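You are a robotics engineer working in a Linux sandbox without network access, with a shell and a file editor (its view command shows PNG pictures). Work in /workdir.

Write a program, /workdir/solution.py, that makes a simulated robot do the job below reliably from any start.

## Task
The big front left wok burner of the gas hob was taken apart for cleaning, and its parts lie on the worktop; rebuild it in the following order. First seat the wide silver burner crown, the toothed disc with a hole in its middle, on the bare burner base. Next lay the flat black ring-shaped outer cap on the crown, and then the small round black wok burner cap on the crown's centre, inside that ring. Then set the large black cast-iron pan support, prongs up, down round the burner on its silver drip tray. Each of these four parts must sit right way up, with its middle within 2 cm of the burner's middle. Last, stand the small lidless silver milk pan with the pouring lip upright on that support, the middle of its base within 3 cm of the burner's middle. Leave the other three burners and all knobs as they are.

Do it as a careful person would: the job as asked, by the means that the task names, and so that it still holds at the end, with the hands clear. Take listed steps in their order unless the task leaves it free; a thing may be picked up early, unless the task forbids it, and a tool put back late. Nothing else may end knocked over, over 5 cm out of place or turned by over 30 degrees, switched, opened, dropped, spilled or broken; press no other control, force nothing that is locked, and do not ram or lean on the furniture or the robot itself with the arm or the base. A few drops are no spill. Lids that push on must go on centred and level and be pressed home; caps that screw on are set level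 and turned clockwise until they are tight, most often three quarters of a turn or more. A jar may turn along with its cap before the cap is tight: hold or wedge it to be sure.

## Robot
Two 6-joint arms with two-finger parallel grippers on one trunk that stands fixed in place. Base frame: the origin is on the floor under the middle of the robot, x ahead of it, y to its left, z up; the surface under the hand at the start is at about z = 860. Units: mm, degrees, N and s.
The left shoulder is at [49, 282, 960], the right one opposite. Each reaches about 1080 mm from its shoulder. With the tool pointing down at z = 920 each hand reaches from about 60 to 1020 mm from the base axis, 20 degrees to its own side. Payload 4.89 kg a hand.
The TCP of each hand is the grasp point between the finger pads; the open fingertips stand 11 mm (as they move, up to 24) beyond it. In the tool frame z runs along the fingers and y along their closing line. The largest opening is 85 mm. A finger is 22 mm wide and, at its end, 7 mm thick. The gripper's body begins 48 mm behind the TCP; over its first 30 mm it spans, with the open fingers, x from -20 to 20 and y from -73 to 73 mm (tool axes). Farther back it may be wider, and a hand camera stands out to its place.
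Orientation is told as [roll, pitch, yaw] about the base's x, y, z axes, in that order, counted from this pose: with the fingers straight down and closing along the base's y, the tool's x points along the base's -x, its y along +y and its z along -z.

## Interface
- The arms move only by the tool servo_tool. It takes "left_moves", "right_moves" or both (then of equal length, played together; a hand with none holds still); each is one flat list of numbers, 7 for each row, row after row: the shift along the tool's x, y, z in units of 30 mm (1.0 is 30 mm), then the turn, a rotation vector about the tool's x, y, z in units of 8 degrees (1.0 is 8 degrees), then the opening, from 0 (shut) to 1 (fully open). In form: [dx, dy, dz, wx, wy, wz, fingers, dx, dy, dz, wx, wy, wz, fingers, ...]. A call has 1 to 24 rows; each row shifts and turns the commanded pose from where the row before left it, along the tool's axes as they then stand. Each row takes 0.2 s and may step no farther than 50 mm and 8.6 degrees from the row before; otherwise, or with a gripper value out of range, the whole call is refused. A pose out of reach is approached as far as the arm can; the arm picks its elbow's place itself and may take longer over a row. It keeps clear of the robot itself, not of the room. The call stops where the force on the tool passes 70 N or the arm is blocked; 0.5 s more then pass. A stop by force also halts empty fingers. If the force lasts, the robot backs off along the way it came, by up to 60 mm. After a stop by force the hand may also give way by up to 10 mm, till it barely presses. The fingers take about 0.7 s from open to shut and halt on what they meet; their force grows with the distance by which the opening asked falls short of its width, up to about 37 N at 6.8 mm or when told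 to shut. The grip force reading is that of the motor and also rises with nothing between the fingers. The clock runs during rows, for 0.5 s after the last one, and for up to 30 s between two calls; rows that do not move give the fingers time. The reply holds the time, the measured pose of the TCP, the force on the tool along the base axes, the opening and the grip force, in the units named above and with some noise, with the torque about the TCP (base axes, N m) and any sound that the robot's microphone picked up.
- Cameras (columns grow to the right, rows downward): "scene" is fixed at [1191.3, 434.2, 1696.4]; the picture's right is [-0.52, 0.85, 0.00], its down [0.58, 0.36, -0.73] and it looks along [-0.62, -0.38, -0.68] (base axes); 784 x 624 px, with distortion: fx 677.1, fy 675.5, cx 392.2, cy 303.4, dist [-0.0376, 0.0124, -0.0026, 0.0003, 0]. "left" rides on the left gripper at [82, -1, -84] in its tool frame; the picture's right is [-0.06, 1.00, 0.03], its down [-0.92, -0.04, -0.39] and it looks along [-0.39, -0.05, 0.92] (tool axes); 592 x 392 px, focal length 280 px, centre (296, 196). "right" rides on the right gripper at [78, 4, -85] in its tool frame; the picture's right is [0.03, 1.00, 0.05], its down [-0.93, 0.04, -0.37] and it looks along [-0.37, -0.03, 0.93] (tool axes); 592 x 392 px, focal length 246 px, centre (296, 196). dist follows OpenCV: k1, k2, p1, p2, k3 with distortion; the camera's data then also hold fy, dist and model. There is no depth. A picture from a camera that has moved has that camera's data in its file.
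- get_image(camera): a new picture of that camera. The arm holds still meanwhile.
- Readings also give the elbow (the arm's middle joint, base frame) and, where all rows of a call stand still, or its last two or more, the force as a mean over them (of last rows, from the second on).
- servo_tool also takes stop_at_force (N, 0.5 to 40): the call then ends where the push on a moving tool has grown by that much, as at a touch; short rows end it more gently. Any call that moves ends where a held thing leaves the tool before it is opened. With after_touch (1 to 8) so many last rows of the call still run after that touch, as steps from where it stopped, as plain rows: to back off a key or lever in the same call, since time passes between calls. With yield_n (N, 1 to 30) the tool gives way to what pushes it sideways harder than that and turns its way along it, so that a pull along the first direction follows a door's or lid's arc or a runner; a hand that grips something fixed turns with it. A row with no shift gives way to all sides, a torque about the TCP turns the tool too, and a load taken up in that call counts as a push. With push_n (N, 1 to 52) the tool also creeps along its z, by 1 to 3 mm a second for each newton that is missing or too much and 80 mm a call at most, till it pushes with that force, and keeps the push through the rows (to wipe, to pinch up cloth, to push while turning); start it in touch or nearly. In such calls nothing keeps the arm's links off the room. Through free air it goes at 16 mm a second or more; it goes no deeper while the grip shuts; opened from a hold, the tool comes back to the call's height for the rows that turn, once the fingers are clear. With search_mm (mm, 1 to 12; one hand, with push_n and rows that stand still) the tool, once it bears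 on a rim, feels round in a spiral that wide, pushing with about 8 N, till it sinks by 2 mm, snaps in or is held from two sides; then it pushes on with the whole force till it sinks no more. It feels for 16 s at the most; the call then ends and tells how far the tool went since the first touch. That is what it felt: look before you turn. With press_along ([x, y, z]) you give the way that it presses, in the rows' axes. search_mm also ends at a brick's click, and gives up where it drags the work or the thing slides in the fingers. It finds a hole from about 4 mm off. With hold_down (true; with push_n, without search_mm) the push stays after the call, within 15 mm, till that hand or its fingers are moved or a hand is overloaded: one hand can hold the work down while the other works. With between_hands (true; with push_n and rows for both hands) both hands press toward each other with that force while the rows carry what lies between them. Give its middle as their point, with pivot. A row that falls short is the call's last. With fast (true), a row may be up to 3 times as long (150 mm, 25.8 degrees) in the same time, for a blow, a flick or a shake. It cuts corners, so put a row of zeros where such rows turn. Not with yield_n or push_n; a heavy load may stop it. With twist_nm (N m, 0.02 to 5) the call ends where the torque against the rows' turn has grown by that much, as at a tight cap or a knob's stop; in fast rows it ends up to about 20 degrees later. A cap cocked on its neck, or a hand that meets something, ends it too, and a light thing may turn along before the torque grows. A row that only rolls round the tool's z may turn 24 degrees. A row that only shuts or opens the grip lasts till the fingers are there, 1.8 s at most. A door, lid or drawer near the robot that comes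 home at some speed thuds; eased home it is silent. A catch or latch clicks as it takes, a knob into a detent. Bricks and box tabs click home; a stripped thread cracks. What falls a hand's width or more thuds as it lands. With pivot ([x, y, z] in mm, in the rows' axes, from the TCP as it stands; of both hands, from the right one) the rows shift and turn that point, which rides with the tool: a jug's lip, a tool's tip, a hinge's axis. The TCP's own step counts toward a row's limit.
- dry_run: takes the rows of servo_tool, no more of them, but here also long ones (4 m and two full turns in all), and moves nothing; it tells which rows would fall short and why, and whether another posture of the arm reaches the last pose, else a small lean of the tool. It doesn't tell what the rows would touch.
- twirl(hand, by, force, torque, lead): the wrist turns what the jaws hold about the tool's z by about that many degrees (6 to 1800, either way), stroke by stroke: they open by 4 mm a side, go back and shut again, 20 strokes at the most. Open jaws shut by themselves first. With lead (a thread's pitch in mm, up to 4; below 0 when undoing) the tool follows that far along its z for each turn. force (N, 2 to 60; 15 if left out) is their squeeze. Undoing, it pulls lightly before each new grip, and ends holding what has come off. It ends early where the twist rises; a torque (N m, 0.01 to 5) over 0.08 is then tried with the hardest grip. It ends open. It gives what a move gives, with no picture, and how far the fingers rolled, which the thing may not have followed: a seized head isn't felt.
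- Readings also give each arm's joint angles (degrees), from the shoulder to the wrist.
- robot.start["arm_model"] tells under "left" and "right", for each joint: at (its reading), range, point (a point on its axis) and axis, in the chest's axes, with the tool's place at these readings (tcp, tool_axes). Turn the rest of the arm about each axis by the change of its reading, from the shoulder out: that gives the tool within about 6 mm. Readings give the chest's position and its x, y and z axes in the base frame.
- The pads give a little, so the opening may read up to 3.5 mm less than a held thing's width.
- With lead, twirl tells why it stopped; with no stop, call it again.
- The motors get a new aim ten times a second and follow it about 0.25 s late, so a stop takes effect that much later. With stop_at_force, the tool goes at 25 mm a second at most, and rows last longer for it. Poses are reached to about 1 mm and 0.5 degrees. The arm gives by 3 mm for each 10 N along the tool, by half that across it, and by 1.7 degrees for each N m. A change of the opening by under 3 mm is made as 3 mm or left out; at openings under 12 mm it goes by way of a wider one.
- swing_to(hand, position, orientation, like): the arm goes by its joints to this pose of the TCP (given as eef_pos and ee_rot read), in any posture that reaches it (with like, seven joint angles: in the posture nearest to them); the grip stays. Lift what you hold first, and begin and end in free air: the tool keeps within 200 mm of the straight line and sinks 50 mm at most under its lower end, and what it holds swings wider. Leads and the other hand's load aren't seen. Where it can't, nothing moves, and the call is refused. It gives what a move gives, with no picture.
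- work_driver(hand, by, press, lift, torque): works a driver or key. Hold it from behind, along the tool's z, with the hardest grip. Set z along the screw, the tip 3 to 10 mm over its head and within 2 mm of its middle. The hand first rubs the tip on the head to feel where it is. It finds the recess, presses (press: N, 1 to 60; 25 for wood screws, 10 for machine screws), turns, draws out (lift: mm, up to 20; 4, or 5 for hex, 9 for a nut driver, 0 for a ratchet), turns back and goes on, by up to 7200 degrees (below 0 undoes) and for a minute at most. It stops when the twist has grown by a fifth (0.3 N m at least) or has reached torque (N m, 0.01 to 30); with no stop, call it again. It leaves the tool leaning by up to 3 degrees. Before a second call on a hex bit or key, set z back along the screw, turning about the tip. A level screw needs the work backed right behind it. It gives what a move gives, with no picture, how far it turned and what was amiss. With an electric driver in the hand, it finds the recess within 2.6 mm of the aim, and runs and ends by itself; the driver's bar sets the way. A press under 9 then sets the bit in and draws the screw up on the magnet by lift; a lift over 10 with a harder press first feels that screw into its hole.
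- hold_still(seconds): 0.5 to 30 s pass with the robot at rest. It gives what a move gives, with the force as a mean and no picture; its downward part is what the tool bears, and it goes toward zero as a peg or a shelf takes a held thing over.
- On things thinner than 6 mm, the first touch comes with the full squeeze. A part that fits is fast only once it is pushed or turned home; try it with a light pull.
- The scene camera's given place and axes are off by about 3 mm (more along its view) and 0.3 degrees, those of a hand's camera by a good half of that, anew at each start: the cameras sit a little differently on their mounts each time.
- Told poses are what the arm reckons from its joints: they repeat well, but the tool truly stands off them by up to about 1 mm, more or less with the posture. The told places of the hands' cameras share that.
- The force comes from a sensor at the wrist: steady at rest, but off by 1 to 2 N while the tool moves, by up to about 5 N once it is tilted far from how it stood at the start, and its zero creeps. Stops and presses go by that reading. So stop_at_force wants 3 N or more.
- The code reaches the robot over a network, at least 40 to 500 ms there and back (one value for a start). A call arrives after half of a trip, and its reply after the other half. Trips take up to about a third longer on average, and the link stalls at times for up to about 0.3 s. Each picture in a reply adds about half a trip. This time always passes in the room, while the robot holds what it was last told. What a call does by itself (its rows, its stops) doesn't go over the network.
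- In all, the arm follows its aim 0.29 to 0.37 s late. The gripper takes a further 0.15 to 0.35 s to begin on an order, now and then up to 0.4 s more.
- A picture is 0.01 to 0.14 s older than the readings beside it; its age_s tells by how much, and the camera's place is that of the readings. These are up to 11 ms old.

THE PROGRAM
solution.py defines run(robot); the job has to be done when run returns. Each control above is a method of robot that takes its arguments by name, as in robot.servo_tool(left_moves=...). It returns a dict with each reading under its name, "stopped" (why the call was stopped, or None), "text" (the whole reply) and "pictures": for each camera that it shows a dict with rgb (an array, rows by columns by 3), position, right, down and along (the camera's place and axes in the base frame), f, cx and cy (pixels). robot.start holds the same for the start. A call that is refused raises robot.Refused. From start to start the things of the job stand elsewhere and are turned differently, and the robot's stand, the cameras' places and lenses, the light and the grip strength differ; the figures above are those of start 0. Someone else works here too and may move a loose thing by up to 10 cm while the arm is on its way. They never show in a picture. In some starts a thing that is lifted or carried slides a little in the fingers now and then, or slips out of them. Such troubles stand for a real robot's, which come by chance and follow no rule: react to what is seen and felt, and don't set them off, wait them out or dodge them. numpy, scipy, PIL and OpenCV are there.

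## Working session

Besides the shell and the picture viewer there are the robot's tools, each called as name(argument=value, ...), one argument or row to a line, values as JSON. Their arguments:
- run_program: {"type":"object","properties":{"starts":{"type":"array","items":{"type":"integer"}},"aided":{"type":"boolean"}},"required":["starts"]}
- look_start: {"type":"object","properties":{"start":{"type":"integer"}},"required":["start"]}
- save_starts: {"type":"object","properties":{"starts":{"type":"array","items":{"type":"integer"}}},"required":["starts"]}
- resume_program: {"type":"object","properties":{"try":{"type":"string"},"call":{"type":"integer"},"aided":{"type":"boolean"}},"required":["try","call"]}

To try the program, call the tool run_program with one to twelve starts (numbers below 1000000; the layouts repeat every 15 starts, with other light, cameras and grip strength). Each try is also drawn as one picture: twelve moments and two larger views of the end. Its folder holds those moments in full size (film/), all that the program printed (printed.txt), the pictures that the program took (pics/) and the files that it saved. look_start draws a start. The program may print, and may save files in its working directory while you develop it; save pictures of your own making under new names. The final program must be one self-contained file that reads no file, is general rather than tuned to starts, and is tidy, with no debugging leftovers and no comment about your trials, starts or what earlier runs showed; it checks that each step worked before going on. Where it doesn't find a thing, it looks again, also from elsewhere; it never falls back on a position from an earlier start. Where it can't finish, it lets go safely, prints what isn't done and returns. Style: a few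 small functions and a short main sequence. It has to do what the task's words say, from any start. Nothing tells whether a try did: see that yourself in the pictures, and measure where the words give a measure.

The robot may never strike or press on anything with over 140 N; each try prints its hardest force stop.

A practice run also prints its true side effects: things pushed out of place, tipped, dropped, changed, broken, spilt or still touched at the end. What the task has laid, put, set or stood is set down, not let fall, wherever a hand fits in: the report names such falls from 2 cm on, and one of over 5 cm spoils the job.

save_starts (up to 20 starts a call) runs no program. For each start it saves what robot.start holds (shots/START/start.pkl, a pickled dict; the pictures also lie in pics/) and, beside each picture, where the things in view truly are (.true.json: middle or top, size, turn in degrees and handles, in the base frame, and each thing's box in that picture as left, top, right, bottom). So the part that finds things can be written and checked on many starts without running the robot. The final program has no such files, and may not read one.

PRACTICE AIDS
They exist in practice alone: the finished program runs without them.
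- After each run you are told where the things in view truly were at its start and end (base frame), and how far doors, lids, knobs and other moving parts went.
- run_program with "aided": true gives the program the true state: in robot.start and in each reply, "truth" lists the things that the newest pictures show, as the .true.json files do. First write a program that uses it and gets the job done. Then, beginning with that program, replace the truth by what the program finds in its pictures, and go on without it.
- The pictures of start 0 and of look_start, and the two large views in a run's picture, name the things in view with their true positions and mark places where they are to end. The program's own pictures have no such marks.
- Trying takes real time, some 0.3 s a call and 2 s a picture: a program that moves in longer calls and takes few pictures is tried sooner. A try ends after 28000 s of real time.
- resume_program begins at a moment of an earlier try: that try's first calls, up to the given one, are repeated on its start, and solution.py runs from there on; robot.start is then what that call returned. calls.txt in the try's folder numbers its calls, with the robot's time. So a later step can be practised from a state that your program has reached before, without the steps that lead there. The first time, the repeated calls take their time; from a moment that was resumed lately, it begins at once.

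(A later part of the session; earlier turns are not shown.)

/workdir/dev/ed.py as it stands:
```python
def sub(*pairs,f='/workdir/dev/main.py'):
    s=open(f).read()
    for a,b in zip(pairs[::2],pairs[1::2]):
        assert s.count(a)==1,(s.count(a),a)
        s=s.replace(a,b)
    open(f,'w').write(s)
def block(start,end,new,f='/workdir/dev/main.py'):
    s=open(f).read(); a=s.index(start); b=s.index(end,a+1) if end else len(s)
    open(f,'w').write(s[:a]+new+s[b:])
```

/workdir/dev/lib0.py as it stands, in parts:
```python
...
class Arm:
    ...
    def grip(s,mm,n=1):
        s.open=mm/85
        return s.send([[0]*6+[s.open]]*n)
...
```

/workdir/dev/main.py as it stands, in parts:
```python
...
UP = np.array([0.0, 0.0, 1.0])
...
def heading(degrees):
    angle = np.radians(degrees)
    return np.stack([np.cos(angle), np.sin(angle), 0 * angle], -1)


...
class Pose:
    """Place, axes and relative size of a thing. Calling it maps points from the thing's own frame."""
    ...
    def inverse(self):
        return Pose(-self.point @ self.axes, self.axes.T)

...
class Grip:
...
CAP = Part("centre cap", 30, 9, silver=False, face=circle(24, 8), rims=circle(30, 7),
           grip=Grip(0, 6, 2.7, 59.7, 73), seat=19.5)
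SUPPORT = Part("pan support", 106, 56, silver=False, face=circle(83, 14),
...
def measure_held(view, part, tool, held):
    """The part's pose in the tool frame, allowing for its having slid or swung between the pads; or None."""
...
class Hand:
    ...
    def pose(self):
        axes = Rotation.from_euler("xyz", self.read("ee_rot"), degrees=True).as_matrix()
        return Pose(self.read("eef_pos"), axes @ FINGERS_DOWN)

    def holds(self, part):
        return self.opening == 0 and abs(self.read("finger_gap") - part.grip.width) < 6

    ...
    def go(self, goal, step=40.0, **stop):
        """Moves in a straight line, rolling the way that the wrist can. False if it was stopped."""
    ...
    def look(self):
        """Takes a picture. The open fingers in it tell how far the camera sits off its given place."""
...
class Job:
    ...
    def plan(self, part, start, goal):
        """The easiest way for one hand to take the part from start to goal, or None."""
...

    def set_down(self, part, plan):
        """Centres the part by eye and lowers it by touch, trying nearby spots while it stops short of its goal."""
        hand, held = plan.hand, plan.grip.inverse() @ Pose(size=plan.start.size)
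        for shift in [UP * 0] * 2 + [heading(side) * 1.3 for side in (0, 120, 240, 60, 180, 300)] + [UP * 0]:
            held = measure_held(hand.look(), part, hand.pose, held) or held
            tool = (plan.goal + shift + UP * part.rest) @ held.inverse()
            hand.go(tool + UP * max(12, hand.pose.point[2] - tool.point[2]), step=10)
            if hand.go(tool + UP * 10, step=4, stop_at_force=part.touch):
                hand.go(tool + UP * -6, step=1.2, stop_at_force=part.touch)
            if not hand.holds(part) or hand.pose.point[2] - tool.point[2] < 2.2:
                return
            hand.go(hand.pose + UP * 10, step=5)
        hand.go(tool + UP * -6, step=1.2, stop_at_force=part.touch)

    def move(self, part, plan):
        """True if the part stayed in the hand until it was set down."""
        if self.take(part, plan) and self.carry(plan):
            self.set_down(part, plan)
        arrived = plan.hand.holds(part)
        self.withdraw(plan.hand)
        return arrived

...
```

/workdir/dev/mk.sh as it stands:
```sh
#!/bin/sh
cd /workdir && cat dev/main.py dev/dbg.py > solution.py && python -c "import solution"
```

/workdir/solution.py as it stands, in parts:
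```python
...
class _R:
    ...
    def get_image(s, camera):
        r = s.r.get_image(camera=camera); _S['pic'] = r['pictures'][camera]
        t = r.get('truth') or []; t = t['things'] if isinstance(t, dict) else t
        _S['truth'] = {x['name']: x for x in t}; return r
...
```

```bash
cd /workdir && sed -n 300,322p dev/main.py; cut -c1-210 runs/008_start7/log.txt
```

```text
    """The part's pose in close views, or None if they do not show it near the guess."""
    leaning = [guess.turned(heading(side) * tilt) for side in range(0, 360, 60) for tilt in (12, 24)]
    fits = []
    for pose in [guess] + best_guesses(views, part.rims[::3], [guess] + leaning, grid((24, 24, 20), (2, 2, 4)))[:3]:
        pose = fit(views, part.edges, pose, (10, 10, 0, size_doubt))[0]
        if len(part.marks):
            pose = best_guesses(views, part.marks, [pose.turned(UP * yaw) for yaw in range(360)])[0]
        fits.append(fit(views, part.edges, pose, (10, 10, 2, size_doubt), (1.5, 1, 1)))
    pose, share = max(fits, key=lambda item: item[1] + 0.06 * (item is fits[0]))
    sure = share > 0.5 and abs(pose.size - 1) < 0.07 and any(view.shows_colour(part, pose) for view in views)
    return pose if sure else None


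def measure_held(view, part, tool, held):
    """The part's pose in the tool frame, allowing for its having slid or swung between the pads; or None."""
    swung = [tool @ Pose(axes=turn([0, angle, 0])) @ held for angle in range(-15, 16, 3)]
    guesses = best_guesses([view], part.edges[::2], swung, grid((9, 0, 6), (0.75, 1, 1.5)) @ tool.axes.T)[:3]
    fits = [fit([view], part.edges, guess, (3, 1.5, 2, 0), (4, 3, 2, 1.5, 1, 1)) for guess in [tool @ held, *guesses]]
    pose, share = max(fits, key=lambda item: item[1] + 0.06 * (item is fits[0]))
    return tool.inverse() @ pose if share > 0.45 else None


# ---------------------------------------------------------------- moving
   23  sighted v1 burner base [867. 243. 924.] [867. 243. 923.] [869. 246. 925.] [844. 248. 952.]
   30  measure v8 burner base [866.8 243.7 925. ] tilt 0.3 yaw 0 size 1.000 sh 0.91 | TRUE [867. 243. 926.] tilt None yaw -85.0
   30  sighted v1 crown [481. 136. 860.] [480. 139. 858.] [479. 137. 855.] [881. 252. 881.] [878. 235. 880.]
   37  measure v10 crown [479.4 137.9 855.4] tilt 0.4 yaw -139 size 1.001 sh 0.95 | TRUE [480.  138.  855.8] tilt 0 yaw 126.0
   37  sighted v1 ring cap [496. -25. 853.] [498. -21. 854.] [497. -21. 854.] [1119.  -17.  934.] [909. -37. 947.]
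   37  sighted v1 centre cap [ 555. -145.  852.] [ 555. -152.  851.] [ 554. -147.  853.] [922. -31. 941.] [930. -32. 932.]
   37  sighted v1 pan support [559. 405. 854.] [560. 403. 854.] [944. -41. 888.] [947. -24. 883.] [1118.  -27.  906.]
   37  sighted v1 milk pan [ 632. -365.  859.] [ 629. -362.  859.] [883. 240. 861.] [779.  26. 846.] [887. -36. 892.]
   37  plan crown ('left', 'sides 71 90 lean 0 twist -90') goal [866.8 243.7 925. ]
   46    pre v12 [-0.   0.4  0.3] 0.88
   54      slow end - aim [-0.1 -0.1 -0.6] F [-0.1 -0.3 -0.1]
   56    take True gap 39.0 N 46.6 off [-0.1  0.3 -0.4]
   65    held v13 [865.8 245.  970.7] tilt 0.3 yaw 89 size 1.001 slid [ 0.5  1.1 -0.6] [ 0.2 -0.   0.5] sh 0.69 0.71 0.69 0.71 | TRUE [866.  244.  970.8] tilt 1 yaw 144.0
   72      stop row 13 (left hand): the force on the tool changed by as much as  [866.5 278.2 954.8] F [ 0.4 -0.5  0.7] gap 38.7
   72      slow end - aim [-0.5 -0.8  6.7] F [ 0.4 -0.5  0.7]
   79  measure v14 crown [866.3 243.6 925.5] tilt 0.2 yaw -118 size 1.000 sh 0.73 | TRUE [866.  243.  925.8] tilt 0 yaw 147.0
   79 SEATED crown [-0.4 -0.1  0.5] tilt 0.2
   90  measure v16 ring cap [495.6 -22.3 854.2] tilt 0.2 yaw 0 size 1.002 sh 0.96 | TRUE [495.  -23.  855.9] tilt 0 yaw -68.0
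   90  plan ring cap ('left', 'sides 60 110 lean 0 twist -90') goal [866.3 243.6 942. ]
  100    pre v18 [-0.1 -1.2  0.2] 0.92
  108      stop row 12 (left hand): the force on the tool changed by as much as  [519.1  18.2 878. ] F [ 0.3 -0.2  1.1] gap 41.9
  108      slow end - aim [-0.2  0.7  4.3] F [ 0.3 -0.2  1.1]
  111    take True gap 25.0 N 47.5 off [-0.3 -0.7  1.3]
  120    held v19 [866.  244.2 969.2] tilt 0.8 yaw 110 size 1.002 slid [-0.1  0.3  0.6] [ 0.3 -0.5 -0. ] sh 0.79 0.79 0.58 0.78 | TRUE [866.  244.  969.9] tilt 1 yaw -18.0
  126      stop row 13 (left hand): the force on the tool changed by as much as  [849.8 287.8 973.8] F [0.  0.2 0.4] gap 25.0
  126      slow end - aim [-0.5 -0.1  5.6] F [0.  0.2 0.4]
  133  measure v20 ring cap [866.7 242.9 942.5] tilt 0.7 yaw 110 size 1.000 sh 0.87 | TRUE [867.  242.  942.9] tilt 0 yaw -18.0
  133 SEATED ring cap [ 0.3 -0.8  0.5] tilt 0.7
  143  measure v22 centre cap [ 553.1 -147.7  854.7] tilt 0.7 yaw 0 size 1.004 sh 0.96 | TRUE [ 553.  -149.   855.5] tilt 0 yaw 149.0
  143  plan centre cap ('left', 'sides -135 -70 lean 0 twist 90') goal [866.3 243.6 944.5]
  152      SHORT [-2.1  1.1 -2.1]
  153    pre v24 [-0.2 -0.8 -0.1] 0.98
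  161      slow end - aim [ 0.7 -0.2 -0.1] F [0.  0.5 0. ]
  163    take True gap 59.5 N 47.9 off [ 0.5 -1.   0.1]
  173    held v25 [866.1 242.5 969.5] tilt 0.5 yaw -70 size 1.004 slid [ 0.9 -0.4 -0.6] [ 0.4 -0.2  0. ] sh 0.85 0.85 0.72 0.84 | TRUE [866.  242.  969.5] tilt 1 yaw -146.0
  179      stop row 11 (left hand): the force on the tool changed by as much as  [867.6 243.7 968.8] F [0.1 0.4 0.9] gap 59.5
  179      slow end - aim [ 0.5 -0.5  8.7] F [0.1 0.4 0.9]
  180    held v26 [866.8 243.3 956.9] tilt 0.4 yaw -70 size 1.004 slid [-0.3  0.   0.1] [-0.  -0.3 -0. ] sh 0.88 0.68 0.59 0.66 | TRUE [867.  243.  957.5] tilt 1 yaw -147.0
  185      stop row 8 (left hand): the force on the tool changed by as much as w [867.2 243.9 970.2] F [ 0.  -0.1 -0.9] gap 59.5
  185      slow end - aim [ 0.2 -0.2 10. ] F [ 0.  -0.1 -0.9]
  186    held v27 [866.6 243.7 959. ] tilt 0.4 yaw -70 size 1.004 slid [0.  0.3 0.3] [-0.  -0.2 -0. ] sh 0.87 0.64 0.68 0.46 | TRUE [867.  243.  959.5] tilt 1 yaw -147.0
  191      stop row 9 (left hand): the force on the tool changed by as much as w [869.  243.4 970.7] F [-0.5  0.1 -0.5] gap 59.5
  191      slow end - aim [ 0.5 -0.5 10.2] F [-0.5  0.1 -0.5]
  192    held v28 [867.1 242.8 958.5] tilt 0.1 yaw -70 size 1.004 slid [ 0.  -0.2  0. ] [ 0.  -0.1 -0. ] sh 0.87 0.66 0.51 0.63 | TRUE [867.  242.  959.5] tilt 0 yaw -147.0
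  197      stop row 8 (left hand): the force on the tool changed by as much as w [866.8 245.5 971.6] F [-0.2 -0.7  0.7] gap 59.5
  197      slow end - aim [ 0.3  0.3 11.1] F [-0.2 -0.7  0.7]
  198    held v29 [866.4 245.2 959.3] tilt 0.3 yaw -70 size 1.004 slid [-0.4  0.  -0.1] [-0.  -0.1 -0. ] sh 0.85 0.62 0.61 0.48 | TRUE [866.  244.  960.5] tilt 0 yaw -146.0
  203      stop row 9 (left hand): the force on the tool changed by as much as w [865.4 242.9 971.3] F [-0.4 -0.1  0.3] gap 59.5
  203      slow end - aim [-0.7  0.1 10.9] F [-0.4 -0.1  0.3]
  205    held v30 [864.8 242.5 958.9] tilt 0.1 yaw -70 size 1.004 slid [ 0.3 -0.  -0. ] [0.  0.1 0. ] sh 0.86 0.66 0.64 0.86 | TRUE [865.  242.  959.5] tilt 0 yaw -147.0
  210      stop row 9 (left hand): the force on the tool changed by as much as w [867.8 245.3 971.3] F [-0.5  0.   1. ] gap 59.5
  210      slow end - aim [ 0.2  0.2 10.9] F [-0.5  0.   1. ]
  211    held v31 [866.9 245.1 959. ] tilt 0.0 yaw -70 size 1.004 slid [-0.2  0.   0.2] [-0.1 -0.1 -0. ] sh 0.83 0.58 0.49 0.83 | TRUE [867.  244.  959.5] tilt 0 yaw -147.0
  216      stop row 9 (left hand): the force on the tool changed by as much as w [864.9 243.9 971.6] F [-0.6  0.   0.4] gap 59.5
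  216      slow end - aim [-0.6 -0.  10.9] F [-0.6  0.   0.4]
  218    held v32 [864.9 243.8 959.1] tilt 0.5 yaw -70 size 1.004 slid [ 0.3 -0.2  0.3] [-0.2  0.  -0. ] sh 0.86 0.67 0.65 0.49 | TRUE [865.  243.  959.5] tilt 1 yaw -146.0
  223      stop row 11 (left hand): the force on the tool changed by as much as  [867.3 242.6 968.8] F [-0.1  0.   0.8] gap 59.5
  223      slow end - aim [-0.4 -0.5  7.8] F [-0.1  0.   0.8]
  230  measure v33 centre cap [866.5 242.1 945.7] tilt 0.2 yaw -70 size 1.000 sh 0.80 | TRUE [867.  242.  945.5] tilt 0 yaw -147.0
  230 SEATED centre cap [ 0.2 -1.6  1.2] tilt 0.2
  235  measure v35 pan support [559.2 404.  856.5] tilt 0.3 yaw -61 size 0.998 sh 0.89 | TRUE [560.  404.  856.2] tilt 0 yaw 164.0
  235  plan pan support ('left', 'sides 119 100 lean 0 twist -90') goal [866.8 243.7 913. ]
  239    pre v37 [0.5 0.1 0. ] 0.81
  247      slow end - aim [ 0.7  0.1 -1. ] F [ 0.  -0.2  0.1]
  249    take True gap 57.9 N 47.8 off [ 0.8  0.4 -1. ]
  257    held v38 [867.2 244.7 969.7] tilt 0.4 yaw 100 size 0.998 slid [ 0.3  0.1 -1.1] [0.3 0.  0.2] sh 0.67 0.67 0.41 0.51 | TRUE [867.  244.  969.2] tilt 0 yaw 145.0
  265      stop row 12 (left hand): the force on the tool changed by as much as  [853.5 318.9 973.4] F [-0.3 -0.2 -4. ] gap 57.9
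  265      slow end - aim [ 0.  -0.5  7. ] F [-0.3 -0.2 -4. ]
  273  measure v39 pan support [866.1 242.2 913.7] tilt 0.1 yaw 100 size 1.000 sh 0.73 | TRUE [867.  242.  913.2] tilt 0 yaw 145.0
  273 SEATED pan support [-0.6 -1.5  0.8] tilt 0.1
  282  measure v41 milk pan [ 633.5 -364.3  854.9] tilt 1.3 yaw -70 size 1.000 sh 0.61 | TRUE [ 630.8 -364.6  855.8] tilt 0 yaw -70.0
  282  plan milk pan ('right', 'sides -70 -110 lean 38 twist 0') goal [866.1 242.2 968.4]
  288    pre v43 [-0.6 -1.1  0.2] 0.74
  295      slow end - aim [ 0.2 -0.5  0.2] F [1.  1.2 1.5]
  297    take True gap 25.0 N 48.2 off [-0.5 -1.5  0.4]
  302      stop row 4 (right hand): the held thing left the tool; the commanded  [ 655.  -367.4 1064.2] F [1.  1.5 0.5] gap 0.0
  328  sighted v44 milk pan [ 635. -361.  859.] [1112.  281.  851.] [ 631. -374.  876.] [887. -40. 892.]
  336      SHORT [ 1.1 -1.9 -1.4]
  337  measure v51 milk pan [ 638.3 -362.7  854.8] tilt 1.3 yaw -77 size 1.002 sh 0.67 | TRUE [ 634.8 -363.3  855.8] tilt 0 yaw -77.0
  337  plan milk pan ('right', 'sides -77 -110 lean 38 twist 0') goal [866.1 242.2 968.4]
  343    pre v53 [-0.6 -0.8 -0.2] 0.76
  350      slow end - aim [ 0.3 -0.5 -0.1] F [0.5 0.5 1.7]
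  352    take True gap 25.0 N 47.6 off [-0.5 -1.2 -0.1]
  358      stop row 6 (right hand): the held thing left the tool; the commanded  [ 642.8 -310.7 1064.2] F [1.5 1.  0.2] gap 0.0
  384  sighted v54 milk pan [ 640. -298.  862.] [ 640. -304.  865.] [889. -36. 892.]
  392      SHORT [-0.8 -0.4 -3.3]
  393  measure v61 milk pan [ 643.5 -298.6  854.6] tilt 0.3 yaw -29 size 1.005 sh 0.66 | TRUE [ 641.  -300.5  855.8] tilt 0 yaw -29.0
  393  plan milk pan ('right', 'sides -29 -110 lean 38 twist 0') goal [866.1 242.2 968.4]
  398    pre v63 [-0.2 -0.2 -0.8] 0.81
  405      slow end - aim [-0.1  0.4 -0.1] F [0.3 1.6 0.9]
  408    take True gap 25.0 N 47.8 off [-0.3 -0.1  0. ]
  418    held v64 [867.4 246.4 994.6] tilt 3.7 yaw -110 size 1.005 slid [ 5.1 -0.6 -0.3] [0.5 3.4 0.3] sh 0.78 0.80 0.86 0.77 | TRUE [866.8 242.4 991.8] tilt 1 yaw -110.0
  424      stop row 13 (right hand): the force on the tool changed by as much as [ 830.9  143.3 1034.5] F [ 1.5  0.3 -0.4] gap 25.0
  424      slow end - aim [ 0.8 -0.   5.7] F [ 1.5  0.3 -0.4]
  434      SHORT [0.4 0.8 3.7]
  440  measure v65 milk pan [867.9 239.4 968.9] tilt 0.8 yaw -110 size 1.000 sh 0.83 | TRUE [867.8 241.4 968.8] tilt 0 yaw -110.0
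  440 SEATED milk pan [ 1.8 -2.9  0.4] tilt 0.8
```

```bash
cd /workdir && grep -n "" runs/008_start7/calls.txt | sed -n 95,135p | cut -c1-200; ls runs/008_start7 | head -20
```

```text
95:95 176.0 s servo_tool
96:96 178.7 s servo_tool
97:97 180.2 s servo_tool
98:98 180.3 s get_image
99:99 181.5 s servo_tool
100:100 182.6 s servo_tool
101:101 184.7 s servo_tool
102:102 186.2 s servo_tool
103:103 186.3 s get_image
104:104 187.5 s servo_tool
105:105 188.6 s servo_tool
106:106 190.9 s servo_tool
107:107 192.4 s servo_tool
108:108 192.4 s get_image
109:109 193.6 s servo_tool
110:110 194.9 s servo_tool
111:111 197.0 s servo_tool
112:112 198.5 s servo_tool
113:113 198.6 s get_image
114:114 199.8 s servo_tool
115:115 201.1 s servo_tool
116:116 203.3 s servo_tool
117:117 204.8 s servo_tool
118:118 204.9 s get_image
119:119 206.1 s servo_tool
120:120 207.4 s servo_tool
121:121 209.7 s servo_tool
122:122 211.2 s servo_tool
123:123 211.3 s get_image
124:124 212.5 s servo_tool
125:125 213.8 s servo_tool
126:126 216.0 s servo_tool
127:127 217.5 s servo_tool
128:128 217.6 s get_image
129:129 218.8 s servo_tool
130:130 219.9 s servo_tool
131:131 222.7 s servo_tool
132:132 224.0 s servo_tool
133:133 225.7 s servo_tool
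134:134 226.8 s servo_tool
135:135 228.3 s servo_tool
calls.txt
cases.jsonl
film
film.png
log.txt
pics
printed.txt
solution.py
v001.npz
v002.npz
v003.npz
v004.npz
v005.npz
v006.npz
v007.npz
v008.npz
v009.npz
v010.npz
v011.npz
v012.npz
```

```bash
cd /workdir && cat dev/main.py > solution.py && cat >> solution.py <<'E'

def run(robot):
    np.set_printoptions(precision=1, suppress=True)
    def show(r):
        print(r['left_eef_pos'], r['left_ft_force'], r['left_finger_gap'], r['stopped'], r['time_s'])
    def tr():
        r=robot.get_image(camera='left'); t=r['truth']; t=t['things'] if isinstance(t,dict) else t
        print([(x['name'],x.get('centre'),x.get('tilt'),x.get('yaw')) for x in t if 'wok burner c' in x['name'] or 'ring' in x['name']])
    r=robot.hold_still(seconds=0.5); show(r); tr()
    r=robot.servo_tool(left_moves=[0,0,0,0,0,0,0]*2, push_n=8, search_mm=3); show(r); print(r['text'][:900]); tr()
E
```

```text
(no output)
```

resume_program(
  try="008_start7",
  call=111,
  aided=true,
)

```text
start 7: the program ran to its end; ended at 207 s after 4 calls; force stops 0; side effects: crown wok is still touched; cap wok is still touched; picture: runs/009_start7/film.png
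truly, at the start (base frame, mm): wok burner crown middle [480.0, 138.0, 870.0], turned 126.0 degrees; wok burner base top [867.0, 243.0, 926.0], turned -85.0 degrees; ring-shaped outer burner cap middle [495.0, -23.0, 858.0], turned -68.0 degrees; wok burner head top [480.0, 138.0, 875.0], turned 126.0 degrees; wok burner cap middle [553.0, -149.0, 860.0], turned 149.0 degrees; large pan support middle [560.0, 404.0, 884.0], turned 164.0 degrees; wok burner drip tray top [867.0, 243.0, 914.0], turned -85.0 degrees; milk pan middle [654.0, -437.0, 905.0], turned -70.0 degrees; wok burner top [560.0, 404.0, 912.0], turned 165.0 degrees; battery middle [765.0, 428.0, 886.0], turned -128.0 degrees; battery drawer middle [780.0, 248.0, 872.0], slid to 0.0 (shut 0.0, open 82.0); wok burner knob middle [791.0, 74.0, 935.0], turned to 0.0 degrees (shut 0.0, open 180.0); battery middle [765.0, 517.0, 886.0], turned -102.0 degrees; wok burner knob top middle [791.0, 74.0, 922.0], slid to -0.0 (shut 0.0, open 3.0); back left burner knob middle [796.0, 13.0, 935.0], turned to 0.0 degrees (shut 0.0, open 180.0); small burner knob middle [806.0, -108.0, 935.0], turned to 0.0 degrees (shut 0.0, open 180.0)
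truly, at the end (base frame, mm): wok burner crown middle [866.0, 243.0, 940.0], turned 150.0 degrees; wok burner base top [867.0, 243.0, 926.0], turned -85.0 degrees; ring-shaped outer burner cap middle [866.0, 243.0, 945.0], turned -15.0 degrees; wok burner head top [866.0, 243.0, 945.0], turned 150.0 degrees; wok burner cap middle [864.0, 243.0, 952.0], turned -146.0 degrees; large pan support middle [560.0, 404.0, 884.0], turned 164.0 degrees; wok burner drip tray top [867.0, 243.0, 914.0], turned -85.0 degrees; milk pan middle [654.0, -437.0, 905.0], turned -70.0 degrees; wok burner top [560.0, 404.0, 912.0], turned 165.0 degrees; battery drawer middle [780.0, 248.0, 872.0], slid to 0.0 (shut 0.0, open 82.0); wok burner knob middle [791.0, 74.0, 935.0], turned to 0.0 degrees (shut 0.0, open 180.0); wok burner knob top middle [791.0, 74.0, 922.0], slid to -0.0 (shut 0.0, open 3.0); battery middle [765.0, 428.0, 886.0], turned -128.0 degrees; gas hob middle [1007.0, 92.0, 894.0], turned -85.0 degrees; back left burner knob middle [796.0, 13.0, 935.0], turned to 0.0 degrees (shut 0.0, open 180.0); burner cap middle [1104.0, 278.0, 939.0], turned -85.0 degrees
truly, parts that move: battery drawer slides from 0 (shut) to 82 (open) mm: 0 at the start, 0 to 0 on the way, 0 at the end; wok burner knob turns from 0 (shut) to 180 (open) degrees: 0 at the start, 0 to 0 on the way, 0 at the end; wok burner knob top slides from 0 (shut) to 3 (open) mm: -0 at the start, -0 to -0 on the way, -0 at the end; back left burner knob turns from 0 (shut) to 180 (open) degrees: 0 at the start, 0 to 0 on the way, 0 at the end; small burner knob turns from 0 (shut) to 180 (open) degrees: 0 at the start, 0 to 0 on the way, 0 at the end; small burner knob top slides from 0 (shut) to 3 (open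) mm: -0 at the start, -0 to -0 on the way, -0 at the end; back right burner knob turns from 0 (shut) to 180 (open) degrees: 0 at the start, 0 to 0 on the way, 0 at the end; back right burner knob top slides from 0 (shut) to 3 (open) mm: -0 at the start, -0 to -0 on the way, -0 at the end
[866.9, 245.2, 971.6] [-0.1, -0.5, 0.1] 59.5 None 198.1
[('wok burner crown', [867.0, 242.0, 940.0], 0, 148.0), ('ring-shaped outer burner cap', [867.0, 242.0, 945.0], 0, -18.0), ('wok burner cap', [866.0, 244.0, 955.0], 0, -146.0)]
[864.9, 244.6, 969.0] [1.2, -1.0, 0.3] 59.5 stopped in row 2 (left hand): it sank and bears again, or is held from two sides; the commanded pose is now the measured one 206.8
time_s: 206.8
left_eef_pos: [864.9, 244.6, 969.0]
left_ee_rot: [-0.6, -0.5, 20.9]
left_ft_force: [1.2, -1.0, 0.3]
left_mean force: [-0.64, -0.07, 6.76]
left_wrist_torque: [0.15, 0.03, 0.0]
left_finger_gap: 59.5
left_finger_force: 47.6
left_joint angles: [2.8, 48.6, 0.0, 46.0, 95.3, 89.7, 23.7]
left_elbow: [377.8, 397.0, 1241.1]
right_eef_pos: [380.1, -558.9, 1231.3]
right_ee_rot: [-0.2, 0.0, -0.2]
right_ft_force: [0.4, -0.2, -0.3]
right_mean force: [0.3, -0.09, -0.25]
right_wrist_torque: [0.03, 0.06, 0.0]
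right_finger_gap: 85.1
right_finger_force: 0.0
right_joint angles: [-45.9, -21.1, 0.0, 93.8, 72.9, 90.2, -45.8]
right_elbow: [-41.1, -305.1, 1357.0]
left joints allow a turn about the tool's z of: [190.0, -150.0]
the left tool went since the first touch: [-1.9, -0.8, -2.5]
chest position: [-0.1, 0.1, 960.0]
chest axes: [[1.0, 0.0001, 0.0], [-0.0001, 1.0, 0.0], [0.0, 0.0, 1.0]]
stopped i
[('wok burner crown', [866.0, 243.0, 940.0], 0, 150.0), ('ring-shaped outer burner cap', [866.0, 243.0, 945.0], 0, -15.0), ('wok burner cap', [864.0, 243.0, 952.0], 1, -146.0)]
```

```bash
cd /workdir && sed -n '/measure.*pan support/,$p' runs/008_start0/log.txt | cut -c1-200 | head -20; grep -h "burner base" runs/008_start0/log.txt | cut -c1-200; grep -il "support" runs/006_*/log.txt | head -3; grep -i -A12 "support" runs/006_start0/log.txt | cut -c1-200 | head -40
```

```text
  206  measure v29 pan support [539.5 336.8 859.8] tilt 0.1 yaw -163 size 0.998 sh 0.87 | TRUE [540.  337.  860.2] tilt 0 yaw -118.0
  206  plan pan support ('left', 'sides 107 130 lean 0 twist -90') goal [875.3  67.7 917.7]
  210    pre v31 [-0.2  0.5  0.7] 0.78
  218      slow end - aim [ 0.7  0.3 -0.1] F [0.2 0.4 0.7]
  220    take True gap 58.1 N 36.9 off [ 0.4  0.6 -0.3]
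  229    held v32 [875.4  67.9 975.7] tilt 0.7 yaw 130 size 0.998 slid [ 1.1 -0.2 -1.8] [0.9 0.3 0.1] sh 0.64 0.64 0.39 0.64 | TRUE [875.   67.  975.2] tilt 1 yaw -95.0
  237      stop row 11 (left hand): the force on the tool changed by as much as  [826.2 126.4 982.6] F [ 0.3  0.3 -3.5] gap 58.1
  237      slow end - aim [-0.4 -0.3 11.1] F [ 0.3  0.3 -3.5]
  238    held v33 [874.8  67.7 926.5] tilt 0.8 yaw 130 size 0.998 slid [-0.1  0.2  5.3] [-0.7  0.1 -0.4] sh 0.36 0.65 0.46 0.44 | TRUE [875.   67.  926.2] tilt 1 yaw -95.0
  244      stop row 14 (left hand): the force on the tool changed by as much as  [825.9 127.2 982.6] F [ 0.4  1.  -2. ] gap 58.1
  244      slow end - aim [-0.6 -0.1  6.8] F [ 0.4  1.  -2. ]
  253  measure v34 pan support [875.   67.4 917.9] tilt 0.1 yaw 130 size 1.000 sh 0.75 | TRUE [875.   67.  918.2] tilt 0 yaw -95.0
  253 SEATED pan support [-0.4 -0.2  0.1] tilt 0.1
  263  measure v36 milk pan [ 457.7 -385.6  859.9] tilt 0.6 yaw -84 size 0.998 sh 0.89 | TRUE [ 457.  -384.1  859.8] tilt 0 yaw -84.0
  263  plan milk pan ('right', 'sides -84 -90 lean 38 twist 0') goal [875.   67.4 973.1]
  269    pre v38 [ 0.2 -0.4  0.4] 0.95
  276      slow end - aim [-0.2  0.1 -0.3] F [ 1.2 -0.5  2. ]
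  278    take True gap 24.8 N 36.6 off [ 0.  -0.2 -0.1]
  289    held v39 [876.9  66.9 995.1] tilt 0.6 yaw -91 size 0.998 slid [ 1.  -0.1 -1.1] [0.3 0.4 0.8] sh 0.85 0.86 0.82 0.61 | TRUE [877.3  67.9 993.8] tilt 1 yaw -91.0
  295      stop row 14 (right hand): the force on the tool changed by as much as [ 874.9  -36.7 1036.3] F [ 0.9 -0.4 -0.4] gap 24.8
   25  sighted v1 burner base [877.  66. 929.] [876.  67. 929.] [876.  67. 927.] [893.  47. 899.] [903.  79. 900.]
   31  measure v8 burner base [875.3  67.7 929.7] tilt 0.5 yaw 0 size 0.998 sh 0.91 | TRUE [876.  67. 930.] tilt None yaw -96.0
runs/006_start0/log.txt
runs/006_start1/log.txt
runs/006_start10/log.txt
===== large pan support
plan left (-90, 0, np.float64(107.0), np.int64(120)) tilt 0 [540.  337.  860.2]
at 138.3 [518.2 411.1 908.7] F [ 0.5 -0.3  0.8] gap 80.2 0.1 | TRUE [540.0, 337.0, 888.0] -118.0 tilt 0
shut 140.3 [518.2 411.3 908.8] F [0.1 0.2 0.9] gap 57.5 36.6 | TRUE [540.0, 337.0, 888.0] -118.0 tilt 0
lift 142.0 [518.1 411.4 923.9] F [ 0.7  0.  -5.1] gap 57.5 36.5 | TRUE [540.0, 337.0, 903.0] -118.0 tilt 0
over 148.1 [ 836.6  133.2 1019.9] F [ 0.1  0.7 -5.7] gap 57.5 37.5 | TRUE [873.0, 65.0, 998.0] -105.0 tilt 0
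near 152.0 [836.  136.8 982.3] F [-0.4 -0.1 -2.2] gap 57.5 36.6 | TRUE [874.0, 69.0, 961.0] -105.0 tilt 0
   STOP stopped in row 7 (left hand): the force on the tool changed by as much
down 154.0 [835.5 137.4 980.2] F [ 0.2  0.9 -2.3] gap 57.5 36.8 | TRUE [873.0, 69.0, 960.0] -105.0 tilt 1
open 155.7 [835.8 136.1 981.2] F [0.  0.1 3.7] gap 67.7 0.1 | TRUE [873.0, 69.0, 947.0] -105.0 tilt 1
RESULT an support lean 0 off [-2.  2.] touch dz 14.2 end [-3.   2.   1.2] tilt 1
===== milk pan
plan right (0, -38, np.float64(-84.0), np.int64(265)) tilt 0 [ 457.03940248 -384.10275056  859.8       ]
at 177.6 [ 468.3 -488.5  923.3] F [ 1.3 -0.6  1.7] gap 55.1 0.1 | TRUE [462.0, -461.0, 909.0] -84.0 tilt 0
shut 179.8 [ 468.1 -488.8  923.2] F [1.3 0.  1.4] gap 24.8 36.7 | TRUE [462.0, -461.0, 909.0] -84.0 tilt 0
lift 181.5 [ 468.6 -489.3  937.9] F [ 1.  -0.5 -3.5] gap 24.8 36.7 | TRUE [462.0, -461.0, 924.0] -84.0 tilt 1
over 189.0 [ 865.9  -36.  1053.9] F [ 0.9 -1.3 -3.4] gap 24.8 36.8 | TRUE [865.0, -6.0, 1033.0] -95.0 tilt 3
near 191.4 [ 870.1  -34.8 1058.1] F [ 0.9 -0.8 -3.4] gap 24.8 37.3 | TRUE [870.0, -5.0, 1037.0] -95.0 tilt 2
   STOP stopped in row 16 (right hand): the force on the tool changed by as mu
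down 195.3 [ 870.3  -35.3 1045.5] F [ 1.  -0.6 -1. ] gap 24.8 36.5 | TRUE [870.0, -5.0, 1025.0] -95.0 tilt 1
open 196.8 [ 870.2  -35.2 1045.6] F [ 1.5 -1.2  0.1] gap 35.4 0.0 | TRUE [870.0, -5.0, 1025.0] -95.0 tilt 1
RESULT milk pan lean -38 off [3.6 3.4] touch dz 2.3 end [3.6 3.4 2.3] tilt 1
```

```bash
cd /workdir/dev && python - <<'E'
from ed import *
block('    def set_down(self, part, plan):','    def move(self, part, plan):','''    def set_down(self, part, plan):
        """Centres the part by eye and lowers it by touch. While it stops short, it tries nearby, then the best spot."""
        hand, held, tried = plan.hand, plan.grip.inverse() @ Pose(size=plan.start.size), []
        lowest = (plan.goal @ plan.grip).point[2] + part.rest
        shifts = [UP * 0] * 2 + [heading(side) * part.play * 0.4 for side in (0, 120, 240, 60, 180, 300)]
        while True:
            held = measure_held(hand.look(), part, hand.pose, held) or held
            shift = shifts[len(tried) if len(tried) < len(shifts) else np.argmin(tried)]
            tool = (plan.goal + shift) @ held.inverse()
            tool += UP * max(0, lowest - tool.point[2])
            hand.go(tool + UP * max(12, hand.pose.point[2] - tool.point[2]), step=10)
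            if hand.go(tool + UP * 10, step=4, stop_at_force=part.touch):
                hand.go(tool + UP * -6, step=1.2, stop_at_force=part.touch)
            tried.append(hand.pose.point[2] - tool.point[2])
            if not hand.holds(part) or tried[-1] < 2 or len(tried) > len(shifts):
                return
            hand.go(hand.pose + UP * 10, step=5)

''')
sub('grip=Grip(0, 6, 2.7, 59.7, 73), seat=19.5)','grip=Grip(0, 6, 2.7, 59.7, 73), seat=19.5, rest=0.7)')
E
sh mk.sh
```

```text
(no output)
```

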